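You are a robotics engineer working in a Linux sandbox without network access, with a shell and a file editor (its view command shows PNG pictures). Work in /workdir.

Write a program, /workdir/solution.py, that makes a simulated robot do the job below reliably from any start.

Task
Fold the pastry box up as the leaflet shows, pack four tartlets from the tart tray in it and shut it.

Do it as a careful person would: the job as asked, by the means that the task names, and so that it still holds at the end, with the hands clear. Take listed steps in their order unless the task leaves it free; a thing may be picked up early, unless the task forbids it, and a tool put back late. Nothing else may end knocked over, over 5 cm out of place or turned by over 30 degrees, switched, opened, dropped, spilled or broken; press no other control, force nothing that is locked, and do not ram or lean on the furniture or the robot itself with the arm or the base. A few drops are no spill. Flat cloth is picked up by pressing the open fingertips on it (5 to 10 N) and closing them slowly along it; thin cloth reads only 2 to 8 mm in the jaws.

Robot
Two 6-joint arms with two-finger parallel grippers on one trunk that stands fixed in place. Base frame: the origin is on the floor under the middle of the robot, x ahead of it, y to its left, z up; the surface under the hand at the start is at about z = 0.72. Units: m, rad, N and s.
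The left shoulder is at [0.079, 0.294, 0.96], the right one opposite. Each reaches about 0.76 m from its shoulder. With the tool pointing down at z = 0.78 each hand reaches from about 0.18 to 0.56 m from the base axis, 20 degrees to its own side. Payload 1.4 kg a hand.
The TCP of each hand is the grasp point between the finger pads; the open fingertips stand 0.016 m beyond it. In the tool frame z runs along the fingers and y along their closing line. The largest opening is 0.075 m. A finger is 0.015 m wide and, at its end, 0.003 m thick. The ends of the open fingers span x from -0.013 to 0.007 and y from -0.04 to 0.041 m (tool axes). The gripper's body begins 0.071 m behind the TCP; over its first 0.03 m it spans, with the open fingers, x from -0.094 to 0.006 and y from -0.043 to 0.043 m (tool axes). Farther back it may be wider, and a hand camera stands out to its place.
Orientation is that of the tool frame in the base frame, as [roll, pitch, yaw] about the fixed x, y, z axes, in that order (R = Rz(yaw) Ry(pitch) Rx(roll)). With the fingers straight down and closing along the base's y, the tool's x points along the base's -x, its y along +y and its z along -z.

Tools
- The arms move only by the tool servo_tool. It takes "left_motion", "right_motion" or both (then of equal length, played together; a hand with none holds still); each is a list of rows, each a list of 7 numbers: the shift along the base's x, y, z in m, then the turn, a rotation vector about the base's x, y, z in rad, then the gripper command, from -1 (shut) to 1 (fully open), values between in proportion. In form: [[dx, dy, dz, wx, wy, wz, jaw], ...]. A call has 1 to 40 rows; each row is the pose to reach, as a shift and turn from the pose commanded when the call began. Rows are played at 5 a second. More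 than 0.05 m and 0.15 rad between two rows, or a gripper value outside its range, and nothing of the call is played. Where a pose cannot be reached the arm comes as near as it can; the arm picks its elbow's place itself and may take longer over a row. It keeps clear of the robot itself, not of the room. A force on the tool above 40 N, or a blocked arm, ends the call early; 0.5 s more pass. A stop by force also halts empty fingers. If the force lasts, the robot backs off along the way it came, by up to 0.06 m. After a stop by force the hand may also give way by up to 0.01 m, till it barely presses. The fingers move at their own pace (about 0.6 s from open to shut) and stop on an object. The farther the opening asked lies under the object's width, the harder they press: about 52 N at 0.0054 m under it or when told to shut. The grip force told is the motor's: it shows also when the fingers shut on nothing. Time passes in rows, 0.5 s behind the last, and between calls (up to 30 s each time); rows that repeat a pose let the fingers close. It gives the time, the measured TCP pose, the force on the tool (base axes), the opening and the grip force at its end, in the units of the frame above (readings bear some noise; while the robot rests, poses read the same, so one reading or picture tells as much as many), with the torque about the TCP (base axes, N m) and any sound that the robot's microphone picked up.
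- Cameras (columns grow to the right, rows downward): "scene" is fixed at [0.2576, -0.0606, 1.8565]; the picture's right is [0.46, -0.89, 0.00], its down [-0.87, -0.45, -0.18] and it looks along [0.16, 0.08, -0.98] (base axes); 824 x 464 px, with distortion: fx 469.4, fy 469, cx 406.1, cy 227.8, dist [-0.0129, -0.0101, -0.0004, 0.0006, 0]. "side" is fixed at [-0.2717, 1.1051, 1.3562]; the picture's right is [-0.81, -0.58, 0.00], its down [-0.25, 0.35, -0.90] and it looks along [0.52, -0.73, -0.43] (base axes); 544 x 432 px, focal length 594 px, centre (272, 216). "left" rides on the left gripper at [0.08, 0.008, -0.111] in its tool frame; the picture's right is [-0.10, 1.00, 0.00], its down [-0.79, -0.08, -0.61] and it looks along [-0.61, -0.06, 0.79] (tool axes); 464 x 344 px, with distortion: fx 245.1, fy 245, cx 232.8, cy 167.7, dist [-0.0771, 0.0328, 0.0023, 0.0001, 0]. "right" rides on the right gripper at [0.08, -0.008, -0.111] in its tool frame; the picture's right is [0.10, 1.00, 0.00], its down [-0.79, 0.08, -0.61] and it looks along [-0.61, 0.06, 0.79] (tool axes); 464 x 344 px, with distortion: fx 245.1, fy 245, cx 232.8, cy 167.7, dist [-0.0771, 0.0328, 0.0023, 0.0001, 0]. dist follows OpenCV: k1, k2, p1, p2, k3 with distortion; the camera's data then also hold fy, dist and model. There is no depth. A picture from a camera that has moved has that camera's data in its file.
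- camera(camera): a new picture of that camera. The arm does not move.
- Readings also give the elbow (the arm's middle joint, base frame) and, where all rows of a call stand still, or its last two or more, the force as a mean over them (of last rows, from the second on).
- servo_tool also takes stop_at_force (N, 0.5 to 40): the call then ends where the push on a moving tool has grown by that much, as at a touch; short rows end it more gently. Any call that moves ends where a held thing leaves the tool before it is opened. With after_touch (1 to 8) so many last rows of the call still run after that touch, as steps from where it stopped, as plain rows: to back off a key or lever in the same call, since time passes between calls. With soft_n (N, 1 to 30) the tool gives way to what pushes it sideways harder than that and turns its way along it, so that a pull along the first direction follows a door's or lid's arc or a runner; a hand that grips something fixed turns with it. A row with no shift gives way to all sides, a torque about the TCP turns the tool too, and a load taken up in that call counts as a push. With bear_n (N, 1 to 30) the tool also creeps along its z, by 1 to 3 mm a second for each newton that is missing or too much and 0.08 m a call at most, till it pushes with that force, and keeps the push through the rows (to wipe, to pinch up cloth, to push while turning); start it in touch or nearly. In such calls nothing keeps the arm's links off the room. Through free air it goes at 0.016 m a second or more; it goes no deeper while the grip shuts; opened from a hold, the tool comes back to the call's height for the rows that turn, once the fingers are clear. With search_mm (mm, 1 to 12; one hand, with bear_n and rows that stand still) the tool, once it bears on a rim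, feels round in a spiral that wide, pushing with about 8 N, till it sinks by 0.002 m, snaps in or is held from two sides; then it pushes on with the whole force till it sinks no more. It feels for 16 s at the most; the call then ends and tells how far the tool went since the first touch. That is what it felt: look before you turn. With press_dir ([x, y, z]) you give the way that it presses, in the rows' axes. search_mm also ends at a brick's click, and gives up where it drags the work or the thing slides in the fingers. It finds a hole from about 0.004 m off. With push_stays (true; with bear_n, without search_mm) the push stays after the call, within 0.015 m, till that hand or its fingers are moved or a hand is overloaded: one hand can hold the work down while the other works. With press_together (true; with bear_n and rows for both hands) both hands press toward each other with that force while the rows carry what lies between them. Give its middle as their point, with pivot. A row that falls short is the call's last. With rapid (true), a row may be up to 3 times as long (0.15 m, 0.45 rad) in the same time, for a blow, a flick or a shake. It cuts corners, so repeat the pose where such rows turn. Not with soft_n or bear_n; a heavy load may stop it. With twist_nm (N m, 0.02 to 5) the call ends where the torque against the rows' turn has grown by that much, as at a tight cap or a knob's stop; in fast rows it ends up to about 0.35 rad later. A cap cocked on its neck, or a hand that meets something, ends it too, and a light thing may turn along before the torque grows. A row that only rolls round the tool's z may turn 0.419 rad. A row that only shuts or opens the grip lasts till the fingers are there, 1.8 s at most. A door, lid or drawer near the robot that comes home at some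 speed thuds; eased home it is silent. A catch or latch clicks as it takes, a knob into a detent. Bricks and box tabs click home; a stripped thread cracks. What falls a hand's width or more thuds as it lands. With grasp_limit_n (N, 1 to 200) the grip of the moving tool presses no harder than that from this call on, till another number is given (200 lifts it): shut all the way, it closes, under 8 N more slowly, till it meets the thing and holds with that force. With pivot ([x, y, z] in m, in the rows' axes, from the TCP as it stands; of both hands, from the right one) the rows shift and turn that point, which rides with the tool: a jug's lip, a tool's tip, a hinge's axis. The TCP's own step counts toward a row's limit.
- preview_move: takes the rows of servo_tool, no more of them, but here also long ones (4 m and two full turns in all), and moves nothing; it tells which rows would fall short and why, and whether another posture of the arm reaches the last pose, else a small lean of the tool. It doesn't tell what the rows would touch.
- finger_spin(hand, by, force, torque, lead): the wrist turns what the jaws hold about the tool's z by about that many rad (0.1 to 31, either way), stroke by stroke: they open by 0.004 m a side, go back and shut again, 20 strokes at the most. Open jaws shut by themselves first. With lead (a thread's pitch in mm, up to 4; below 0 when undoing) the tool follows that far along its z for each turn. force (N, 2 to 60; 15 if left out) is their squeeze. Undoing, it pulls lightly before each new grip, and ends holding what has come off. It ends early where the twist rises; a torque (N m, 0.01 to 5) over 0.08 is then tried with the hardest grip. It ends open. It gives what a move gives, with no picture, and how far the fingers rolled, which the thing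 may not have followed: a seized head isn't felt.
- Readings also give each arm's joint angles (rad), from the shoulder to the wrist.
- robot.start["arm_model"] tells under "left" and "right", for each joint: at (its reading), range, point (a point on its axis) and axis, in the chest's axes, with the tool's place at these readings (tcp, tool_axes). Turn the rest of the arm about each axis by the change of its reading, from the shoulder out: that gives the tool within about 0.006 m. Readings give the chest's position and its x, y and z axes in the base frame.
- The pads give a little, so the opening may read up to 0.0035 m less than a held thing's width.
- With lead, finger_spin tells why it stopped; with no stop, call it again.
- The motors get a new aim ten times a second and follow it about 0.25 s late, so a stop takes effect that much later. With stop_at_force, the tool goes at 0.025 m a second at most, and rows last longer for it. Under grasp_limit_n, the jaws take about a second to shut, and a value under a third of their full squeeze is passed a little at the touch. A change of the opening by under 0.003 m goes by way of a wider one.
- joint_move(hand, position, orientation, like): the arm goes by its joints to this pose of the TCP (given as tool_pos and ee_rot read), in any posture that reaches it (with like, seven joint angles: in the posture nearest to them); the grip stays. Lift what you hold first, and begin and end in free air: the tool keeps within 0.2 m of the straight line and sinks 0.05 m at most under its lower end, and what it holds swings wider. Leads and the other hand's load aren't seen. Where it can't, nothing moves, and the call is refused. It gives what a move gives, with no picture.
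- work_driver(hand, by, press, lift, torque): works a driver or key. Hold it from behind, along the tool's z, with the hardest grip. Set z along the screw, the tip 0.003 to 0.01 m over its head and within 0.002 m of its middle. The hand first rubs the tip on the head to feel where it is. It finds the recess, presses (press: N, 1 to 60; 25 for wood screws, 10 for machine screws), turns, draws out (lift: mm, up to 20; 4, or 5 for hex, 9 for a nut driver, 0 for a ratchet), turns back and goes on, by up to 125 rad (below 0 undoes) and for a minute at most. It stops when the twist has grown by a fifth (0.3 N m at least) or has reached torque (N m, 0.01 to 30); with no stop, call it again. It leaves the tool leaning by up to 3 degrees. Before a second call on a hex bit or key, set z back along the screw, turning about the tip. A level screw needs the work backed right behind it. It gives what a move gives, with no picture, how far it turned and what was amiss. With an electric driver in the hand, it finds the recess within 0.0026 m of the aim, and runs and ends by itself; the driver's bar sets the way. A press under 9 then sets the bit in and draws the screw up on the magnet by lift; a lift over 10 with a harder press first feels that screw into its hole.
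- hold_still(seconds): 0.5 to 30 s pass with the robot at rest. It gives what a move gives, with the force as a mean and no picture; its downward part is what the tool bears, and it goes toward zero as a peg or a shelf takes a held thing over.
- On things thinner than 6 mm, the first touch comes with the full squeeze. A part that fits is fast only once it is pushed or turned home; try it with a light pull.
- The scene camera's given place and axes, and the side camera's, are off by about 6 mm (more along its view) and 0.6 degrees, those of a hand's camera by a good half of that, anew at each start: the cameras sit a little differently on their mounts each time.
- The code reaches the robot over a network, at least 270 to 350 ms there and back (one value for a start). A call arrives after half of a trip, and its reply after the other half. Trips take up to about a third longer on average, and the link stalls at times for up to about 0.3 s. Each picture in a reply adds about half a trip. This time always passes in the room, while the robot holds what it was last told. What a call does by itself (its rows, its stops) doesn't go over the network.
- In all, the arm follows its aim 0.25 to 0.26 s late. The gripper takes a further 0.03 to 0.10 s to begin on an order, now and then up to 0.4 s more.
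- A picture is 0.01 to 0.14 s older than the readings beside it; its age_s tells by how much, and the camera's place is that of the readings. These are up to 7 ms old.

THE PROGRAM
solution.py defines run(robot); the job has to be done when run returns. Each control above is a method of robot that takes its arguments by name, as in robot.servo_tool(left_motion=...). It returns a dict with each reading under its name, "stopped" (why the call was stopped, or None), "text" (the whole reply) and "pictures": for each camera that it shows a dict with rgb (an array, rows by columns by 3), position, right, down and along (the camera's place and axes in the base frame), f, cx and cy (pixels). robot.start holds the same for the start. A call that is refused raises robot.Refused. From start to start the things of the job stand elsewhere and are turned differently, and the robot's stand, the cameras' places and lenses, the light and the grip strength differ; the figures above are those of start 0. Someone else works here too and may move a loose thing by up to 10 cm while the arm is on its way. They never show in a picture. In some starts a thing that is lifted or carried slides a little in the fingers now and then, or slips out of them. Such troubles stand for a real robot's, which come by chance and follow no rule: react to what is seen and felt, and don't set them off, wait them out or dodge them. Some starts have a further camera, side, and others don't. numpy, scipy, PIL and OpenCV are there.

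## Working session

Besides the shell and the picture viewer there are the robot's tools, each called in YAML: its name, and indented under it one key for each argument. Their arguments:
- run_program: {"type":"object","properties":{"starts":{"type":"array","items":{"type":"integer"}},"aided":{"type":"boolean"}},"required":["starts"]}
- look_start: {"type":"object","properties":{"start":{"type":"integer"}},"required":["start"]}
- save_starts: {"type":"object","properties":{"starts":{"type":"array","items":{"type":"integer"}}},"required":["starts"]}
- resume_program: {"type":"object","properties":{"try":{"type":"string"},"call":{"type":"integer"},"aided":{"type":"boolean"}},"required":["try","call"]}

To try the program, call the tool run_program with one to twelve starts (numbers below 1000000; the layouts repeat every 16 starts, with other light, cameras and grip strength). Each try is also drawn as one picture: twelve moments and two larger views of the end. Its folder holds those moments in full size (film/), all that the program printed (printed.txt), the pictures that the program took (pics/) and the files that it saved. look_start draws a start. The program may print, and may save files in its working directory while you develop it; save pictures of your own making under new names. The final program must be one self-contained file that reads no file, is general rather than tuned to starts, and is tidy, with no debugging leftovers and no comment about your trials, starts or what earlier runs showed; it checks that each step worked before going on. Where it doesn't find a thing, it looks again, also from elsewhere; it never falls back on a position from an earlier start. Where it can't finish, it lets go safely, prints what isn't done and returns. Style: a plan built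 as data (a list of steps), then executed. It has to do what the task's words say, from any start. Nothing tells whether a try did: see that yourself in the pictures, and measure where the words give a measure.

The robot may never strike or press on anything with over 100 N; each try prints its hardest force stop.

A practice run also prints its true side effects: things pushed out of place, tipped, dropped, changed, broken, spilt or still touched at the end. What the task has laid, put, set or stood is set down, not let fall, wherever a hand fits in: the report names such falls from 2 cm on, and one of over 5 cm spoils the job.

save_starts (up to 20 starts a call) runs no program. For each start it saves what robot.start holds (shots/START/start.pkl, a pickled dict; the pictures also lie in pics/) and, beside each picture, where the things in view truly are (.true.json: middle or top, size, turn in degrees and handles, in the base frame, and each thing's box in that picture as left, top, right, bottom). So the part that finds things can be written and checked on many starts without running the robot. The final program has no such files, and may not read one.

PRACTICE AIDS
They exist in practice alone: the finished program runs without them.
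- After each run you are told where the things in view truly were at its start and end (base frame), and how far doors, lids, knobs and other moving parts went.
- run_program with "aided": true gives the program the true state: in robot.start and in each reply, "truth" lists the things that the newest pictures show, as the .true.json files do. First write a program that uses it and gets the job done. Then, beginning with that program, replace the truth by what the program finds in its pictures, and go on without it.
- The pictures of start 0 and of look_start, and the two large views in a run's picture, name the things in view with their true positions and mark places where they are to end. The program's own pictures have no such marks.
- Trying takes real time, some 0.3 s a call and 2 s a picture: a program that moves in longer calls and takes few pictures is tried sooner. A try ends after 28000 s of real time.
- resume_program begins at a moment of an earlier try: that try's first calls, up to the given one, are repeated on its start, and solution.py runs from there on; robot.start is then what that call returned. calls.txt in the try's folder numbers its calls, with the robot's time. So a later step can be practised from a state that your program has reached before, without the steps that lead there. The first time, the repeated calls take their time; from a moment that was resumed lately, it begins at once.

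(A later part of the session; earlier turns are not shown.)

```bash
cd /workdir && cat core.py
```

```text
import copy
import itertools
from collections import namedtuple

import cv2
import numpy as np
from scipy.spatial.transform import Rotation

# Lengths are in mm and angles in degrees, except in the joint model and in the robot's calls.
TABLE = 720.0
CARD = 3.0
HANDS = ("left", "right")


class Failed(Exception):
    """A step could not be done."""


# ------------------------------------------------------------------ poses (4 x 4 matrices)

def shift(x=0.0, y=0.0, z=0.0):
    T = np.eye(4)
    T[:3, 3] = x, y, z
    return T


def turn(x=0.0, y=0.0, z=0.0):
    """The turn by a rotation vector."""
    T = np.eye(4)
    T[:3, :3] = cv2.Rodrigues(np.radians([x, y, z]).astype(float))[0]
    return T


def inverse(T):
    return np.linalg.inv(T)


def apply(T, points):
    return np.asarray(points, float) @ T[:3, :3].T + T[:3, 3]


def turn_between(A, B):
    """The rotation vector that takes A's axes to B's."""
    return np.degrees(Rotation.from_matrix(B[:3, :3] @ A[:3, :3].T).as_rotvec())


def between(A, B, part):
    T = turn(*part * turn_between(A, B)) @ A
    T[:3, 3] = A[:3, 3] + part * (B[:3, 3] - A[:3, 3])
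    return T


def unit(v):
    return v / (np.linalg.norm(v, axis=-1, keepdims=True) + 1e-12)


def sin(a):
    return np.sin(np.radians(a))


def cos(a):
    return np.cos(np.radians(a))


# ------------------------------------------------------------------ the arms

JOINT_LOW = np.degrees([-2.583, -1.536, 0.035, -1.536, 0.035, -2.059])
JOINT_HIGH = np.degrees([3.019, 2.059, 3.054, 1.536, 3.107, 2.059])
STIFFNESS = np.array([80, 80, 80, 10, 10, 10.0])  # N m / rad
FLANGE = np.array([44.0, 0.0, 166.3])
UPPER_ARM, FOREARM, WRIST = 264.0, 252.2, 74.0


def shoulder(hand):
    return np.array([60.0, 300.0 if hand == "left" else -300.0, 960.0])


def joints(hand, T):
    """The joint angles for a tool pose, and how far the arm is stretched."""
    w = apply(T, -FLANGE) - shoulder(hand)
    azimuth = np.degrees(np.arctan2(w[1], w[0]))
    Q = turn(z=-azimuth) @ T
    out = np.degrees(np.arctan2(Q[0, 2], -Q[2, 2]))
    side = np.degrees(np.arcsin(np.clip(Q[1, 2], -1, 1)))
    r, v = np.hypot(w[0], w[1]) - 20 - WRIST * sin(out), w[2] + WRIST * cos(out)
    stretch = np.hypot(r, v)
    bend = np.degrees(np.arccos(np.clip(
        (stretch ** 2 - UPPER_ARM ** 2 - FOREARM ** 2) / (2 * UPPER_ARM * FOREARM), -1, 1)))
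    lift = np.degrees(np.arctan2(r, v) - np.arctan2(FOREARM * sin(bend), UPPER_ARM + FOREARM * cos(bend)))
    elbow = bend + 13.76
    M = (turn(y=-out) @ turn(x=side) @ turn(y=180)).T[:3, :3] @ Q[:3, :3]
    roll = np.degrees(np.arctan2(M[1, 0], M[0, 0]))
    return np.array([azimuth, lift, elbow, 180 - lift - elbow - out, 90 + side, roll]), stretch


def links(hand, q):
    """The frames of the upper arm, forearm, wrist, hand and tool."""
    upper = shift(*shoulder(hand)) @ turn(z=q[0]) @ shift(20) @ turn(y=q[1])
    fore = upper @ shift(z=UPPER_ARM) @ turn(y=q[2] - 90)
    wrist = fore @ shift(245, 0, 60) @ turn(y=q[3] - 90)
    palm = wrist @ shift(z=-WRIST) @ turn(x=q[4] - 90)
    return upper, fore, wrist, palm, palm @ turn(y=180) @ turn(z=q[5]) @ shift(*FLANGE)


def margin(hand, T):
    """How far a pose lies within the arm's range: below 0 it is out of reach."""
    q, stretch = joints(hand, T)
    return min((q - JOINT_LOW).min() - 2, (JOINT_HIGH - q).min() - 2, (498 - stretch) / 2)


LIMBS = [  # link, two points on it, the radius at each
    (1, (30, 0, 50), (225, 0, 62), 45, 30),
    (2, (-7, 0, 4), (69, 0, -72), 48, 35),
    (4, (-44, 0, -130), (-44, 0, -175), 32, 32),
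    (4, (-15, 0, -101), (90, 0, -126), 8, 14),
    (4, (-86, -52, -76), (-86, 52, -76), 10, 10),
    (4, (-5, -50, -85), (-5, 50, -85), 8, 8),
    (4, (-5, -22, -10), (-40, -42, -55), 8, 8),
    (4, (-5, 22, -10), (-40, 42, -55), 8, 8),
]
RADII = np.concatenate([np.linspace(*limb[3:], 5) for limb in LIMBS])


def hull(hand, T):
    """The middles of balls that fill the forearm and the hand."""
    frames = [*links(hand, joints(hand, T)[0])[:4], T]
    return np.concatenate([apply(frames[link], np.linspace(a, b, 5)) for link, a, b, _, _ in LIMBS])


def trunk_gap(balls):
    return (np.linalg.norm(np.maximum(balls[:, ::2] - [164, 876], 0), axis=1) - RADII).min()


def arm_gap(balls, others):
    return (np.linalg.norm(balls[:, None] - others, axis=2) - RADII[:, None] - RADII).min()


def pushing(hand, T, force, point):
    """The pose to command so that the soft arm, standing at T, exerts a force at a point of the tool."""
    q = joints(hand, T)[0]
    tips = [apply(links(hand, q + dq)[-1], point) for dq in np.r_[[np.zeros(6)], 0.01 * np.eye(6)]]
    torque = (tips[1:] - tips[0]) / np.radians(0.01) / 1000 @ force
    return links(hand, q + np.degrees(torque / STIFFNESS))[-1] @ inverse(links(hand, q)[-1]) @ T


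def loads(hand, q):
    """The weight's torque on the shoulder, elbow and two wrist joints, each near 1 at its largest."""
    upper, fore, wrist, palm, tool = links(hand, q)
    mass = apply(tool, [-40, 0, -110])

    def lever(frame, axis, point):
        return np.cross(point - frame[:3, 3], [0, 0, -1]) @ frame[:3, axis]
    return np.array([(0.5 * lever(upper, 1, fore[:3, 3]) + 0.5 * lever(upper, 1, mass)) / 300,
                     (0.5 * lever(fore, 1, wrist[:3, 3]) + 0.5 * lever(fore, 1, mass)) / 250,
                     lever(wrist, 1, mass) / 100, lever(palm, 0, mass) / 50])


# ------------------------------------------------------------------ the blank
# Box frame: the origin is under the middle of the bottom, y points to the lid and z up.

def mirrored(outline):
    return [(-x, y) for x, y in outline][::-1]


def symmetric(half):
    return half + mirrored(half)


SIDE = [(81.5, -83), (118.5, -83), (118.5, 83), (81.5, 83)]
FRONT_EAR = [(84.5, -83), (84.5, -130), (106, -130), (117.5, -110), (117.5, -83)]
BACK_EAR = [(84.5, 83), (117.5, 83), (117.5, 107), (106, 127), (84.5, 127)]
WING = [(76.5, 128), (88, 135), (105, 160), (105, 268), (76.5, 279)]
PANELS = {  # name: parent, a point of the crease, its axis, outline
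    "base": (None, None, None, symmetric([(81.5, -86.5), (81.5, 86.5)])),
    "RS": ("base", (81.5, 0), (0, -1), SIDE),
    "LS": ("base", (-81.5, 0), (0, 1), mirrored(SIDE)),
    "RFE": ("RS", (0, -83), (-1, 0), FRONT_EAR),
    "LFE": ("LS", (0, -83), (-1, 0), mirrored(FRONT_EAR)),
    "RBE": ("RS", (0, 83), (1, 0), BACK_EAR),
    "LBE": ("LS", (0, 83), (1, 0), mirrored(BACK_EAR)),
    "FW": ("base", (0, -86.5), (-1, 0), symmetric([(82, -123.5), (82, -86.5)])),
    "WT": ("FW", (0, -123.5), (-1, 0), symmetric([(78, -130.5), (78, -123.5)])),
    "IW": ("WT", (0, -130.5), (-1, 0), symmetric([(77, -166), (78, -130.5)])),
    "BW": ("base", (0, 86.5), (1, 0), symmetric([(81, 86.5), (81, 123.5)])),
    "LID": ("BW", (0, 123.5), (1, 0), symmetric([(76.5, 123.5), (76.5, 286)])),
    "RW": ("LID", (76.5, 0), (0, -1), WING),
    "LW": ("LID", (-76.5, 0), (0, 1), mirrored(WING)),
    "TUCK": ("LID", (0, 286), (1, 0), symmetric([(72, 286), (60, 315)])),
}
NAMES = list(PANELS)
CREASES = NAMES[1:]
OUTLINES = [np.array(PANELS[name][3], float) for name in NAMES]


def panel_frames(angles):
    """For each panel, the pose that takes its points from the flat blank to the folded one."""
    frames = [np.eye(4)]
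    for name, angle in zip(CREASES, angles):
        parent, point, axis, _ = PANELS[name]
        frames.append(frames[NAMES.index(parent)] @ shift(*point, CARD / 2) @ turn(*angle * np.array(axis))
                      @ shift(-point[0], -point[1], -CARD / 2))
    return np.array(frames)


def on_panels(frames, panel, points):
    return np.einsum("nij,nj->ni", frames[panel, :3, :3], points) + frames[panel, :3, 3]


def rim_samples():
    rows = []
    for k, outline in enumerate(OUTLINES):
        for a, b in zip(outline, np.roll(outline, -1, 0)):
            count = max(1, int(np.linalg.norm(b - a) / 4))
            rows += [[k, *(a + (b - a) * (i + 0.5) / count), 0, *unit(b - a), 0] for i in range(count)]
    rows = np.array(rows)
    return rows[:, 0].astype(int), rows[:, 1:4], rows[:, 4:7]


RIM_PANEL, RIM_POINT, RIM_ALONG = rim_samples()
RIM_OUT = np.cross(RIM_ALONG, [0, 0, 1])
FACE_POINT = 0.7 * RIM_POINT + 0.3 * np.array([[*o.mean(0), 0] for o in OUTLINES])[RIM_PANEL]


def beyond(outline, points):
    """How far points lie outside a convex outline: below 0 they are within it."""
    out = unit(np.roll(outline, -1, 0) - outline)[:, ::-1] * [1, -1]
    return (points[..., :2] @ out.T - (outline * out).sum(1)).max(-1)


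def card_gap(frames, points, names=NAMES):
    """About how far each point is from the nearest of some panels."""
    gaps = []
    for k in map(NAMES.index, names):
        local = apply(inverse(frames[k]), points)
        gaps.append(np.maximum(beyond(OUTLINES[k], local), abs(local[:, 2] - CARD / 2) - CARD / 2))
    return np.min(gaps, 0)


def first_hit(frames, eye, rays):
    """The distance at which each ray meets the card, and the panel that it meets (-1: none)."""
    nearest, which = np.full(len(rays), np.inf), np.full(len(rays), -1)
    for k, outline in enumerate(OUTLINES):
        e, v = apply(inverse(frames[k]), eye), rays @ frames[k, :3, :3]
        sides = np.roll(outline, -1, 0) - outline
        for z in (0, CARD):
            s = (z - e[2]) / np.where(abs(v[:, 2]) < 1e-9, 1e-9, v[:, 2])
            q = (e[:2] + s[:, None] * v[:, :2])[:, None] - outline
            hit = (q[..., 1] * sides[:, 0] >= q[..., 0] * sides[:, 1]).all(1) & (s > 0) & (s < nearest)
            nearest[hit], which[hit] = s[hit], k
    return nearest, which


# ------------------------------------------------------------------ pictures

class View:
    """A picture with its camera's data, and the tool's read pose if a hand carries the camera."""

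    def __init__(self, camera, picture, tool=None):
        self.camera, self.tool, self.rgb = camera, tool, picture["rgb"]
        self.size = np.array(self.rgb.shape[1::-1])
        self.focal = np.array([picture["f"], picture.get("fy", picture["f"])])
        self.centre = np.array([picture["cx"], picture["cy"]])
        self.dist = np.array(picture.get("dist", np.zeros(5)), float)
        self.pose = shift(*1000 * np.array(picture["position"]))
        u, _, vt = np.linalg.svd(np.array([picture["right"], picture["down"], picture["along"]]).T)
        self.pose[:3, :3] = u @ vt
        self.smooth = cv2.GaussianBlur(self.rgb.astype(np.float32), (0, 0), 0.7)
        log = np.log(self.smooth + 4)
        self.red, self.yellow = log[..., 0] - log[..., 1], log[..., 1] - log[..., 2]

    def pixels(self, points):
        """Where points, given in the camera's axes, show in the picture."""
        x, y = np.moveaxis(points[..., :2] / np.maximum(points[..., 2:], 1), -1, 0)
        k1, k2, p1, p2, k3 = self.dist
        r = np.minimum(x * x + y * y, 2.0)
        g = 1 + k1 * r + k2 * r ** 2 + k3 * r ** 3
        return np.stack([x * g + 2 * p1 * x * y + p2 * (r + 2 * x * x),
                         y * g + 2 * p2 * x * y + p1 * (r + 2 * y * y)], -1) * self.focal + self.centre

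    def shows(self, points, border=4):
        uv = self.pixels(points)
        return (uv > border).all(-1) & (uv < self.size - 1 - border).all(-1) & (points[..., 2] > 20)


def sample(image, uv):
    uv = uv.astype(np.float32)
    return cv2.remap(image, uv[..., 0], uv[..., 1], cv2.INTER_LINEAR, borderValue=0)


def card_map(view, frames):
    """+1 on card, -1 on the background, 0 where a dark hand hides it; frames are in the camera's axes."""
    points = on_panels(frames, RIM_PANEL, FACE_POINT)
    u, v = view.pixels(points[view.shows(points)]).round().astype(int).T
    red, warm, green = view.red, view.red + view.yellow, view.smooth[..., 1]
    seed = (warm[v, u] > 0.25) & (red[v, u] > 0.04) & (green[v, u] > 20)
    if seed.sum() < 10:
        return np.zeros_like(red)
    red0, warm0, green0 = (np.median(m[v[seed], u[seed]]) for m in (red, warm, green))
    card = np.clip(np.minimum.reduce([(red - red0 + 0.09) / 0.05, (warm - warm0 + 0.24) / 0.12,
                                      (red0 + 0.25 - red) / 0.07]), -1, 1)
    dark = np.clip((0.72 * green0 - green) / (0.12 * green0), 0, 1)
    return np.where(card < 0, card * (1 - dark), card).astype(np.float32)


def silhouette(view, frames):
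    """The card's outline against the background: panels, points on them, pixels and outward normals."""
    eye = np.array([inverse(F)[:3, 3] for F in frames])[RIM_PANEL]
    points = RIM_POINT.copy()
    points[:, 2] = np.where((((eye - points) * RIM_OUT).sum(1) > 0) == (eye[:, 2] > CARD / 2), 0, CARD)
    X = on_panels(frames, RIM_PANEL, points)
    along, out = (on_panels(frames, RIM_PANEL, points + d) - X for d in (RIM_ALONG, RIM_OUT))
    side = unit(np.cross(X, along))
    side *= np.sign((side * out).sum(1))[:, None]
    uv = view.pixels(X)
    normal = unit(view.pixels(X + 0.1 * along) - uv)[:, ::-1] * [1, -1]
    normal *= np.sign(((view.pixels(X + 0.1 * side) - uv) * normal).sum(1))[:, None]
    keep = np.flatnonzero(view.shows(X))
    for gap in (1.5, 4):
        keep = keep[first_hit(frames, np.zeros(3), unit(X[keep]) + side[keep] * gap / view.focal[0])[1] < 0]
    return RIM_PANEL[keep], points[keep], uv[keep], normal[keep]


def find_edges(card, uv, normal, reach):
    """The step from card to background along each normal: its pixel, whether found, whether in view."""
    steps = np.arange(-reach - 4, reach + 4.1, 0.5)
    profile = sample(card, uv[:, None] + steps[:, None] * normal[:, None])
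    total = np.c_[np.zeros(len(uv)), np.cumsum(profile, 1)]
    j = np.arange(8, len(steps) - 8)
    inner, outer = (total[:, j] - total[:, j - 8]) / 8, (total[:, j + 9] - total[:, j + 1]) / 8
    best = np.arange(len(uv)), (inner - outer - 0.3 * (steps[j] / reach) ** 2).argmax(1)
    return (uv + steps[j][best[1]][:, None] * normal, (inner[best] > 0.3) & (outer[best] < -0.3),
            abs(profile).mean(1) > 0.6)


def coarse_shift(view, card, frames, reach=80):
    """The shift in the picture that best lays the model over the card map."""
    step = 4
    u, v = np.meshgrid(*(np.arange(-reach, n + reach, step) for n in view.size))
    rays = np.c_[(np.c_[u.ravel(), v.ravel()] - view.centre) / view.focal, np.ones(u.size)]
    inside = (first_hit(frames, np.zeros(3), rays)[1] >= 0).reshape(u.shape).astype(np.float32)
    model = 2 * inside - cv2.dilate(inside, np.ones((15, 15)))
    score = cv2.matchTemplate(model, np.ascontiguousarray(card[::step, ::step]), cv2.TM_CCORR)
    return reach - step * np.array(cv2.minMaxLoc(score)[3])


def find_fingertip(view, uv, half=16, zoom=4):
    """The pixel of a dark fingertip near uv, or None if it doesn't stand out."""
    u, v = np.round(uv).astype(int)
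    grey = cv2.GaussianBlur(view.rgb[v - half:v + half, u - half:u + half].astype(np.float32).mean(2), (0, 0), 0.5)
    grey = cv2.resize(grey, None, fx=zoom, fy=zoom, interpolation=cv2.INTER_CUBIC)
    dark, light = np.percentile(grey[-6 * zoom:], 10), np.percentile(grey[:half * zoom], 40)
    if light <= 1.6 * dark or np.percentile(grey[:4 * zoom], 3) < (dark + light) / 2:
        return None
    labels = cv2.connectedComponents((grey < (dark + light) / 2).astype(np.uint8))[1]
    y, x = np.nonzero(labels == np.bincount(labels[-1], minlength=2)[1:].argmax() + 1)
    top = y < y.min() + 2.5 * zoom
    return (np.array([x[top].mean(), y[top].mean()]) + 0.5) / zoom - 0.5 + [u - half, v - half]


# ------------------------------------------------------------------ what is known

class Belief:
    """A Kalman filter over the errors of arms and cameras, the box's pose and its creases' angles."""

    PARTS = {  # name: mean, standard deviation
        **{hand + " joints": ([0] * 6, [2, 1.5, 2, 2.5, 2, 2.5]) for hand in HANDS},
        **{hand + " sag": ([0.9, 1.5, 0.5, 0.3], [0.8, 0.8, 0.6, 0.5]) for hand in HANDS},
        **{hand: ([0] * 6, [2.5] * 3 + [0.35] * 3) for hand in HANDS},
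        "scene": ([0] * 6, [6, 6, 9] + [0.6] * 3),
        "play": ([0] * 6, [0.15, 0.1, 0.1, 0.2, 0.3, 0.3]),
        "box": ([0] * 3, [8, 8, 3]),
        **{name: ([0], [0.2]) for name in CREASES},
    }

    def __init__(self):
        ends = np.cumsum([len(mean) for mean, _ in self.PARTS.values()])
        self.at = {name: np.arange(end - len(part[0]), end) for (name, part), end in zip(self.PARTS.items(), ends)}
        self.x = np.concatenate([mean for mean, _ in self.PARTS.values()]).astype(float)
        self.cov = np.diag(np.concatenate([spread for _, spread in self.PARTS.values()]) ** 2)

    def __getitem__(self, name):
        return self.x[self.at[name]].squeeze()[()]

    def spread(self, name):
        return np.sqrt(np.diag(self.cov)[self.at[name]]).squeeze()[()]

    def expect(self, name, value, spread):
        """Replace what is known of a part."""
        i = self.at[name]
        self.x[i], self.cov[i], self.cov[:, i] = value, 0, 0
        self.cov[i, i] = np.square(spread)

    def loosen(self, name, spread):
        self.cov[self.at[name], self.at[name]] += np.square(spread)

    def box(self):
        x, y, yaw = self["box"]
        return shift(x, y, TABLE) @ turn(z=yaw)

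    def panels(self):
        return self.box() @ panel_frames(self.x[-len(CREASES):])

    def true(self, hand, read):
        """Where a tool truly is that reads this pose."""
        q = joints(hand, read)[0]
        error = self[hand + " joints"] + self["play"] + np.r_[0, self[hand + " sag"] * loads(hand, q), 0]
        return links(hand, q + error)[-1] @ inverse(links(hand, q)[-1]) @ read

    def read(self, hand, true):
        """What a tool reads that truly is at this pose."""
        read = true
        for _ in range(4):
            read = read @ inverse(self.true(hand, read)) @ true
        return read

    def mount(self, view):
        """The camera's pose on its tool or, for a fixed one, in the room."""
        error = self[view.camera]
        pose = view.pose if view.tool is None else inverse(view.tool) @ view.pose
        return pose @ shift(*error[:3]) @ turn(*error[3:])

    def eye(self, view):
        return self.mount(view) if view.tool is None else self.true(view.camera, view.tool) @ self.mount(view)

    def correct(self, prior, names, residuals, noise, scale):
        """One step of an iterated, robust update from the prior state; returns the covariance after it."""
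        index = np.concatenate([self.at[name] for name in names])
        e, slopes = residuals(), []
        for i in index:
            self.x[i] += 0.01
            slopes.append((residuals() - e) / 0.01)
            self.x[i] -= 0.01
        J = np.array(slopes).T
        weighted = J.T / (1 + (e / scale) ** 2) ** 2 / noise ** 2
        gain = self.cov[:, index] @ np.linalg.inv(np.eye(len(index)) + weighted @ J @ self.cov[np.ix_(index, index)])
        self.x = prior - gain @ weighted @ (e - J @ (self.x - prior)[index])
        return self.cov - gain @ weighted @ J @ self.cov[index]

    def see_fingers(self, view, opening):
        """Learn from the fingertips in a hand's picture how its camera sits."""
        tips = np.array([[5, side * (opening / 2 + 2.4), 16] for side in (-1, 1)])

        def pixels():
            return view.pixels(apply(inverse(self.mount(view)), tips))
        found = [find_fingertip(view, uv) for uv in pixels()]
        if any(uv is None for uv in found):
            return False
        prior = self.x.copy()
        for _ in range(2):
            cov = self.correct(prior, [view.camera], lambda: (pixels() - found).ravel(), 1.2, 15)
        self.cov = cov
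        return True

    def see_box(self, view, wide=False):
        """Fit the card's outline to a picture. Returns the share of it that fits; a poor fit is dropped."""
        prior, names = self.x.copy(), [view.camera, "box"] + CREASES
        if view.tool is not None:
            names += [view.camera + " joints", view.camera + " sag", "play"]

        def frames():
            return inverse(self.eye(view)) @ self.panels()
        card, share = card_map(view, frames()), 0.0
        if wide:
            panel, points, uv, _ = silhouette(view, frames())
            aim = uv + coarse_shift(view, card, frames())
            for _ in range(2 if len(uv) else 0):
                self.correct(prior, names, lambda: (view.pixels(on_panels(frames(), panel, points)) - aim).ravel(), 30, 99)
        for reach in (30, 20, 20, 12, 8, 5, 3) if wide else (20, 12, 8, 5, 3):
            panel, points, uv, normal = silhouette(view, frames())
            if len(uv) < 15:
                break
            edge, found, in_view = find_edges(card, uv, normal, reach)
            if found.sum() < 15:
                break

            def residuals():
                return ((view.pixels(on_panels(frames(), panel, points)) - edge) * normal).sum(1)[found]
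            for _ in range(2):
                cov = self.correct(prior, names, residuals, max(2.0, 0.4 * reach), max(1.2, 0.3 * reach))
        else:
            share = (abs(residuals()) < 1.5).sum() / max((in_view | found).sum(), 25)
        self.debug = dict(play=self["play"].copy(), n=len(uv), found=int(found.sum()) if len(uv) >= 15 else 0, eye=self.eye(view))
        if share < 0.5:
            self.x = prior
        else:
            self.cov = cov
            self.expect("play", *self.PARTS["play"])
            if view.tool is not None:
                self.loosen(view.camera + " joints", 0.06)
        return share


# ------------------------------------------------------------------ driving the robot

def finger(side, opening, x=0.0):
    """The end of a finger's inner face in the tool frame; side is the sign of its y."""
    return np.array([x, side * opening / 2, 16.0])


def finger_points(side, opening):
    """Points on a finger's faces in the tool frame, from its end up."""
    return np.array([(x, side * (opening / 2 + y), 16 - h) for h in np.arange(0, 70, 2.0)
                     for y in (0, 3 + 0.36 * h) for x in np.linspace(6, -9 - 0.75 * h, 4)])


def tool(at, heading, roll=0.0, pitch=0.0, point=finger(0, 0)):
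    """The tool pose that puts one of its points at a place.

    The camera's side faces the heading; the top leans by roll to the tool's +y and by pitch to the camera's side.
    """
    return shift(*at) @ turn(z=heading) @ turn(x=roll) @ turn(y=pitch) @ turn(x=180) @ shift(*-point)


# A leg of a path ends at a pose, with an opening (None: as before) and a force exerted at a tool point.
Leg = namedtuple("Leg", "pose jaw push point", defaults=(None, (0, 0, 0), (0, 0, 16)))


class Cell:
    """The robot and what is known of the room. Poses are true ones, in the box frame."""

    def __init__(self, robot):
        self.robot, self.reply, self.belief = robot, robot.start, Belief()
        self.aim = {hand: self.reading(hand) for hand in HANDS}
        self.mounts = {hand: inverse(self.aim[hand]) @ View(hand, robot.start["pictures"][hand]).pose
                       for hand in HANDS if hand in robot.start["pictures"]}
        self.trim = {hand: np.zeros(6) for hand in HANDS}
        self.goal = {hand: None for hand in HANDS}
        self.jaw = {hand: min(75.0, self.opening(hand)) for hand in HANDS}

    def reading(self, hand):
        T = shift(*1000 * np.array(self.reply[hand + "_tool_pos"]))
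        T[:3, :3] = Rotation.from_euler("xyz", self.reply[hand + "_ee_rot"]).as_matrix()
        return T

    def opening(self, hand):
        return 1000 * self.reply[hand + "_gripper_width"]

    def force(self, hand):
        return np.array(self.reply[hand + "_contact_force"]) @ self.belief.box()[:3, :3]

    def pose(self, hand):
        return inverse(self.belief.box()) @ self.belief.true(hand, self.reading(hand))

    def command(self, hand, leg):
        box = self.belief.box()
        read = pushing(hand, self.belief.read(hand, box @ leg.pose), box[:3, :3] @ leg.push, leg.point)
        T = turn(*self.trim[hand][3:]) @ read
        T[:3, 3] = read[:3, 3] + self.trim[hand][:3]
        return T

    def move(self, speed=150, **paths):
        """Play the hands' paths together, leg by leg. Returns whether they ran to their ends."""
        options = {key: paths.pop(key) for key in list(paths) if key not in HANDS}
        rows = {hand: [] for hand in paths}
        last = {hand: (self.aim[hand], self.jaw[hand]) for hand in paths}
        for i in range(max(map(len, paths.values()))):
            ends = {}
            for hand, path in paths.items():
                leg = path[min(i, len(path) - 1)]
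                leg = self.goal[hand] = Leg(*leg) if isinstance(leg, tuple) else Leg(leg)
                ends[hand] = self.command(hand, leg), last[hand][1] if leg.jaw is None else leg.jaw
            count = 1 + int(max(max(np.linalg.norm((ends[h][0] - last[h][0])[:3, 3]) * 5 / speed,
                                    np.linalg.norm(turn_between(last[h][0], ends[h][0])) / min(8, 2 + speed / 12))
                                for h in paths))
            for hand in paths:
                (A, a), (B, b) = last[hand], ends[hand]
                rows[hand] += [(between(A, B, k / count), a + (b - a) * k / count) for k in range(1, count + 1)]
            last = ends
        for first in range(0, len(rows[hand]), 40):
            if not self.play({hand: rows[hand][first:first + 40] for hand in rows}, options):
                return False
        return True

    def play(self, rows, options):
        motions = {hand + "_motion": [[*map(float, (T - self.aim[hand])[:3, 3] / 1000),
                                       *map(float, np.radians(turn_between(self.aim[hand], T))),
                                       float(np.clip(jaw / 37.5 - 1, -1, 1))] for T, jaw in rows[hand]]
                   for hand in rows}
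        self.reply = self.robot.servo_tool(**motions, **options)
        done = not self.reply["stopped"] and "out of reach" not in self.reply["text"]
        for hand in rows:
            self.aim[hand], self.jaw[hand] = rows[hand][-1]
            if not done:
                self.aim[hand], self.trim[hand] = self.reading(hand), np.zeros(6)
        return done

    def lag(self, hand):
        """How far the tool falls short of its goal: shift and turn in the room's axes."""
        want, has = self.belief.read(hand, self.belief.box() @ self.goal[hand].pose), self.reading(hand)
        return np.r_[(want - has)[:3, 3], turn_between(has, want)]

    def settle(self, *hands, within=1.2, limit=12):
        """Trim the commands of hands in free air till they are at their goals."""
        for _ in range(3):
            off = [h for h in hands if np.linalg.norm(self.lag(h)[:3]) > within or np.linalg.norm(self.lag(h)[3:]) > 1.5]
            if not off:
                return
            for hand in off:
                self.trim[hand] = np.clip(self.trim[hand] + self.lag(hand), -limit, limit)
            self.move(**{hand: [self.goal[hand]] for hand in off})

    def view(self, camera):
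        """A new picture; it is taken again if the hand was still on its way."""
        for again in (True, False):
            self.reply = {**self.reply, **self.robot.camera(camera=camera)}
            view = View(camera, self.reply["pictures"][camera])
            if camera in HANDS:
                view.tool = view.pose @ inverse(self.mounts[camera])
                self.drift = np.linalg.norm((view.tool - self.reading(camera))[:3, 3])  # DEV
            if view.tool is None or not again or np.linalg.norm((view.tool - self.reading(camera))[:3, 3]) < 4:
                return view
            self.reply = self.robot.hold_still(seconds=0.5)
```

```bash
cd /workdir && sed -n 1,330p steps.py
```

```text
from core import *
from dev import dbg, aid, f0  # DEV


# ------------------------------------------------------------------ the job

KEPT, KEPT_HELD = 0.5, 0.57  # the share of a bend that a crease keeps: at once, and after some seconds
PARKS = {"left": tool([250, 520, 940], 205), "right": tool([280, -330, 930], 180)}
SHUT_FINGERS = np.r_[finger_points(1, 0), finger_points(-1, 0)]


def kept(peak):
    """The angle to which a crease springs back after it was held at a peak."""
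    return 0.66 * max(0, peak - 17)


def other(hand):
    return HANDS[hand == "left"]


def about(point, x=0.0, y=0.0, z=0.0):
    return shift(*point) @ turn(x, y, z) @ shift(*-np.array(point))


def as_leg(leg):
    return Leg(*leg) if isinstance(leg, tuple) else Leg(leg)


def grip(frames, panel, point, back, flip):
    """The tool pose that holds a panel with its fingertips at a point; back is the way from there to the wrist."""
    T = shift(*point, CARD / 2)
    T[:3, 1], T[:3, 2] = (0, 0, flip), (-cos(back), -sin(back), 0)
    T[:3, 0] = np.cross(T[:3, 1], T[:3, 2])
    return frames[NAMES.index(panel)] @ T @ shift(*-finger(0, 0))


def touch(frames, panel, pose, points, gap=0.0):
    """A tool pose, moved out till some of its points just touch a panel's outer face, and then by a gap."""
    k = NAMES.index(panel)
    out, up = -frames[k, :3, 2], -pose[:3, 2]
    out = unit(out - min(0, out @ up) * up)
    steps = np.arange(-15, 60, 0.5)
    local = apply(inverse(frames[k]), apply(pose, points) + steps[:, None, None] * out)
    within = ((beyond(OUTLINES[k], local) < 0) & (local[..., 2] > 0)).any(1)
    return shift(*(steps[within].max(initial=-15) + gap) * out) @ pose


class Job(Cell):
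    """The steps of the job."""

    holder = None

    def frames(self, **angles):
        return panel_frames([angles.get(name, self.belief[name]) for name in CREASES])

    def holder_gap(self, hand, pose):
        """How far a hand at a pose in the room is from the other one, if that is holding the box."""
        if self.holder != other(hand):
            return np.inf
        return arm_gap(hull(hand, pose), hull(self.holder, self.belief.true(self.holder, self.reading(self.holder))))

    def slack(self, hand, path, least=-np.inf):
        """The least margin along a path: to the ends of the arm's range, the trunk, the table and the other hand."""
        margins = []
        for leg in map(as_leg, path):
            pose, aim = self.belief.box() @ leg.pose, self.command(hand, leg)
            margins += [margin(hand, self.belief.read(hand, pose)), margin(hand, aim), trunk_gap(hull(hand, aim)) / 2,
                        ((hull(hand, pose)[:, 2] - RADII)[:-10].min() - TABLE - 6) / 2, self.holder_gap(hand, pose) / 2 - 5]
            if min(margins) < least:
                break
        return min(margins)

    def choose(self, path, options, enough=6, gap=None, place=None):
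        """The first option (a hand and more arguments of path) that is well in reach, else the best one.

        With a place, the path begins where the box is, and is run after the box was carried there.
        """
        most, best, now = -np.inf, None, self.belief
        then = copy.deepcopy(now)
        if place is not None:
            then.expect("box", place, 1)
        for option in options:
            self.belief = then
            slack = self.slack(option[0], path(*option[1:]), most)
            if gap and slack > most:
                slack = min(slack, gap(*option) / 2)
            self.belief = now
            if place is not None and slack > most:
                slack = min(slack, self.slack(option[0], path(*option[1:])[:1]))
            if slack > most:
                most, best = slack, option
            if most >= enough:
                break
        print("choose", *(x if isinstance(x, str) else round(float(x)) for x in best), f"slack {most:.0f}")  # DEV
        return best

    def travel(self, hand, pose, jaw=None, over=80.0, alone=True):
        """Go to a pose through the air, by the joints, with the fingertips above a height on the way."""
        box = self.belief.box()
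        if alone and not self.holder and abs(self.reading(other(hand))[1, 3] - PARKS[other(hand)][1, 3]) > 30:
            self.park(other(hand))

        def raised(T):
            return shift(z=max(0, over - apply(T, [finger(side, self.jaw[hand]) for side in (1, -1)])[:, 2].min())) @ T

        def in_range(T):
            return np.clip(joints(hand, self.belief.read(hand, box @ T))[0], JOINT_LOW + [4, 4, 25, 4, 4, 4], JOINT_HIGH - 4)

        def posed(q):
            return inverse(box) @ self.belief.true(hand, links(hand, q)[-1])

        def clear(q):
            q = in_range(raised(posed(q)))
            for _ in range(20):
                if self.holder_gap(hand, box @ posed(q)) < 20:
                    q[0] += 2 if hand == "left" else -2
            return posed(q)
        for _ in range(3):
            q0, q1 = (in_range(raised(T)) for T in (self.pose(hand), pose))
            way = [clear(q0 + part * (q1 - q0)) for part in np.linspace(0, 1, 2 + int(abs(q1 - q0).max() / 20))]
            self.trim[hand] *= 0
            self.move(220, **{hand: [*way[:-1], (way[-1], jaw), pose]}, grasp_limit_n=200)
            if np.linalg.norm(self.lag(hand)[:3]) < 20 and np.linalg.norm(self.lag(hand)[3:]) < 8:
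                return
        raise Failed(f"the {hand} hand did not get to its place")

    def park(self, hand):
        self.travel(hand, inverse(self.belief.box()) @ PARKS[hand], 75, alone=False)

    def inspect(self, hand, **guesses):
        """Look at the box from where a hand is. Creases that may have moved come with guesses of their angles."""
        self.belief.loosen("box", [2, 2, 1] if self.holder else [10, 10, 3])
        view, fits = self.view(hand), []
        guesses = aid(self, view, guesses)  # DEV
        for wide in (False, True):
            for angles in itertools.product(*guesses.values()):
                belief = copy.deepcopy(self.belief)
                for name, angle in zip(guesses, angles):
                    belief.expect(name, angle, 15)
                fits.append((belief.see_box(view, wide), belief))
            share, belief = max(fits, key=lambda fit: fit[0])
            if share > 0.7:
                break
        if share >= 0.5:
            self.belief = belief
        dbg(self, f"see {share:.2f} d{self.drift:.1f} " + " ".join(f"{n} {self.belief[n]:.0f}~{self.belief.spread(n):.0f}" for n in guesses), view=view)  # DEV
        return share >= 0.5

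    def calibrate(self, hand):
        """Look at the flat blank from several sides, to learn how an arm and its camera are off."""
        side, seen = 1 if hand == "left" else -1, []
        for k, (offset, turned) in enumerate([((0, 0, 150), 0), ((0, 60, 100), -55), ((0, -40, 90), 50), ((-20, 40, 50), -10)]):
            at = self.belief.box()[:3, :3].T @ (np.array(offset) * [1, side, 1])

            def path(lean, nearer):
                bearing = self.bearing(hand, at)
                return [self.leaning(hand, at + nearer * np.array([cos(bearing), sin(bearing), 0]), bearing + side * turned, lean)]
            _, *how = self.choose(path, [(hand, lean, nearer) for nearer in (0, 40, -40, 80) for lean in (0, 10, 20, 30)])
            self.travel(hand, path(*how)[0], 75, over=50)
            view = self.view(hand)
            seen.append(any(seen) or self.belief.see_fingers(view, self.opening(hand)))
            share = self.belief.see_box(view, wide=k < 2)
            dbg(self, f"cal {share:.2f} {seen[-1]}", hand, view=view)  # DEV

    def place_blank(self, place):
        for _ in range(4):
            off = self.belief["box"] - place
            if np.hypot(*off[:2]) < 20 and abs(off[2]) < 7:
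                return
            self.drag(shift(*place[:2], TABLE) @ turn(z=place[2]))

    def drag(self, goal):
        """Slide the flat blank to a place with two fingertips pressed on its bottom."""
        def path(lean):
            start = self.leaning(hand, [0, 0, 2], 180 - self.belief["box"][2] / 2 - np.degrees(np.arctan2(goal[1, 0], goal[0, 0])) / 2, lean)
            end = inverse(self.belief.box()) @ goal
            along = unit(end[:3, 3])
            return [shift(z=12) @ start, start, (start, None, (0, 0, -7))] + [
                (between(np.eye(4), end, part) @ start, None, (0, 0, -7) + 3 * along) for part in (0.1, 0.5, 1)]
        hand = "left"
        _, lean = self.choose(path, [(hand, lean) for lean in (0, 10, 20, 30)])
        self.travel(hand, shift(z=50) @ path(lean)[0], 70)
        self.inspect(hand)
        self.move(60, **{hand: path(lean)})
        dbg(self, "dragged", hand)  # DEV
        moved = self.pose(hand) @ inverse(path(lean)[1])
        self.move(100, **{hand: [self.pose(hand), shift(z=70) @ self.pose(hand)]})
        self.carried(moved)
        self.inspect(hand)

    def carried(self, moved):
        """The box has been moved by this much."""
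        box = self.belief.box() @ moved
        yaw = self.belief["box"][2] + np.degrees(np.arctan2(moved[1, 0], moved[0, 0]))
        self.belief.expect("box", [*box[:2, 3], yaw], [15, 15, 8])

    def carry(self, hand, place):
        """Take the box, which a hand is clamping, to a place on the table."""
        self.belief.expect("box", place, [6, 6, 4])
        self.move(90, **{hand: [self.goal[hand]] * 2})

    def clearance(self, hand, pose, frames, names=NAMES):
        """How far the forearm and the hand's body are from the card."""
        box = self.belief.box()
        return (card_gap(box @ frames, hull(hand, box @ pose)[:-10], names) - RADII[:-10]).min()

    def bearing(self, hand, at):
        """The direction from a point of the box to a hand's shoulder."""
        way = apply(inverse(self.belief.box()), shoulder(hand))[:2] - np.array(at[:2])
        return np.degrees(np.arctan2(way[1], way[0]))

    def leaning(self, hand, at, heading, lean, aside=0.0):
        """A tool pose whose top leans toward its own shoulder, or by an angle aside of it."""
        way = self.bearing(hand, at) + aside
        return shift(*at) @ turn(-lean * sin(way), lean * cos(way)) @ tool([0, 0, 0], heading)

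    def hinge(self, name, along=0.0):
        """A frame under a crease, on its parent: x points out over the flat flap, and y along the crease."""
        parent, point, axis, _ = PANELS[name]
        at = np.array(point) + along * np.abs(axis)
        return self.frames()[NAMES.index(parent)] @ shift(*at) @ turn(z=np.degrees(np.arctan2(axis[0], -axis[1])))

    def survey(self, hand, at, **guesses):
        """Look at the box from above a point of it."""
        def path(lean, height):
            return [self.leaning(hand, [*at, height], self.bearing(hand, at), lean)]
        _, *how = self.choose(path, [(hand, lean, 85) for lean in (0, 10, 20, 30, 40, -10)])
        self.travel(hand, path(*how)[0], 75, over=55)
        return self.inspect(hand, **guesses)

    def pinch_up(self, ear, speed=60, squeeze=16, top=48):
        """Raise a flat ear a little: one finger pins its crease, the other takes its end, and the hand rolls in."""
        length = np.ptp(np.array(PANELS[ear][3])[:, 1])

        def leg(x, z, lean, jaw, press, heading, pitch):
            inner = finger(-1 if heading == 90 else 1, jaw, -1.5)
            pose = shift(x, 0, z) @ turn(y=-lean) @ tool([0, 0, 0], heading, 0, pitch, inner)
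            return Leg(self.hinge(ear, 104 * np.sign(PANELS[ear][3][0][0])) @ pose, jaw, (0, 0, -press), inner)
        hand, *how = self.choose(
            lambda *how: [leg(0, 55, -3, 62, 0, *how), leg(0, 0, -3, 62, 20, *how), leg(2, 0, 48, 44, 12, *how)],
            [(hand, heading, pitch) for pitch in (0, 10, -10, 20, -20) for hand in HANDS for heading in (90, 270)])
        jaw = length + 10
        self.travel(hand, leg(-2, 55, -3, jaw, 0, *how).pose, jaw, over=50)
        self.inspect(hand)
        self.move(**{hand: [leg(-2, 12, -3, jaw, 0, *how)]})
        self.settle(hand)
        self.move(45, **{hand: [leg(-2, 3, -3, jaw, 0, *how), leg(-2, -1, -3, jaw, 20, *how)]})
        self.move(40, **{hand: [leg(0, -1, -3, length, 20, *how)._replace(jaw=0)] * 5}, grasp_limit_n=squeeze)
        dbg(self, "closed", hand)  # DEV
        self.move(speed, **{hand: [leg(-2, -1, lean, length, np.interp(lean, [25, 45], [20, 12]), *how)._replace(jaw=0) for lean in np.linspace(-3, top, 4)[1:]]})
        dbg(self, "rolled", hand)  # DEV
        self.move(200, **{hand: [leg(-3, 3, top, self.opening(hand) + 6, 0, *how), leg(-8, 8, top, 70, 0, *how)]}, grasp_limit_n=200)
        self.move(120, **{hand: [leg(-30, 35, 38, 75, 0, *how), leg(-30, 60, 0, 75, 0, *how)]})
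        self.inspect(hand, **{ear: (0, 25)})

    def lever_up(self, side, ear, place, then):
        """Hold a side by its half-raised ear, take the blank to a place, and turn the side up against the table."""
        s, e = np.sign(PANELS[ear][3][1])

        def held(angle, flip, skew):
            frames = self.frames(**{ear: 58, side: angle})
            return grip(frames, ear, (s * 100, e * 106), e * (90 - s * skew), flip) @ shift(-3, 0, 4)

        def stroke(start, sweep, *how):
            return [held(angle, *how) for angle in np.linspace(start, start + sweep, 6)]

        def options(start, hands, flips):
            return [(hand, start, sweep, flip, start + skew) for sweep in (74, 66, 58, 50, 42, 34) if start + sweep < 108
                    for skew in (15, 5, 25, 10, 20, 0, -10, -20) for hand in hands for flip in flips]
        hand, angle, sweep, flip, skew = self.choose(stroke, options(self.belief[side], HANDS, (1, -1)), 2, place=place)
        near = held(angle, flip, skew)
        self.travel(hand, shift(0, e * 20, 35) @ near, 40, over=45)
        self.inspect(hand)
        self.settle(hand)
        self.move(60, **{hand: [shift(0, e * 20, -3) @ near, (shift(0, e * 6, -3) @ near, 14), (near, 0), near]})
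        dbg(self, "clamped", hand)  # DEV
        if self.holds(hand):
            self.carry(hand, place)
        for strokes in range(1, 5):
            if not self.holds(hand):
                break
            self.move(90, **{hand: stroke(angle, sweep, flip, skew)[1:]})
            self.wait(2)
            dbg(self, "turned", hand)  # DEV
            angle = 0.53 * (angle + sweep)
            back = held(angle, flip, skew)
            self.move(100, **{hand: [back]})
            if angle > 46 or strokes == 4:
                if self.holds(hand):
                    self.carry(hand, then)
                break
            _, _, sweep, _, skew = self.choose(stroke, options(angle, [hand], [flip]), 2)
            again = held(angle, flip, skew)
            self.move(100, **{hand: [(back, 9), back, again, again, (again, 0), again]})
            dbg(self, "again", hand)  # DEV
        back = self.goal[hand].pose
        self.move(100, **{hand: [(back, 20), back, back @ shift(z=-45)]})
        self.survey(hand, (s * 70, e * 50), **{side: (angle,), ear: (30,)})

    def holds(self, hand):
        """Whether a hand that was told to shut has card between its fingers."""
        return self.opening(hand) > 0.8

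    def bend(self, name, peaks, firsts, depth, seconds, place=None):
        """Clamp a raised flap at some depth from its crease, turn it to a peak and hold it there to take a set."""
        _, point, axis, _ = PANELS[name]
        out, start = np.degrees(np.arctan2(axis[0], -axis[1])), self.belief[name]

        def held(angle, flip, pitch, along):
            at = point + depth * np.array([cos(out), sin(out)]) + along * np.array(axis)
            return grip(self.frames(**{name: angle}), name, at, out + pitch, flip) @ shift(-2)

        def path(peak, first, *how):
            near = held(first, *how)
            wide = near @ shift(y=-how[0] * 18 * sin(first - start))
            return [(wide @ shift(z=-45), 46), (wide, 46), (near, 0), near] + [
                held(angle, *how) for angle in np.linspace(first, peak, 5)[1:]]
        hand, peak, *how = self.choose(path, [
            (hand, peak, max(start, first), flip, pitch, along) for peak in peaks for first in firsts
            for pitch in (0, 15, -15, 30, -30, 45, -45) for along in (0, -40, 40) for hand in HANDS for flip in (1, -1)], 2)
        self.travel(hand, path(peak, *how)[0][0], 46, over=50)
        self.inspect(hand)
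        legs = path(peak, *how)
        self.move(60, **{hand: legs[:4]})
        dbg(self, "clamped", hand)  # DEV
        self.move(80, **{hand: legs[4:]})
        self.wait(seconds)
        dbg(self, "turned", hand)  # DEV
        rest = held(kept(peak), *how[1:])
        self.move(100, **{hand: [held((peak + kept(peak)) / 2, *how[1:]), rest]})
```

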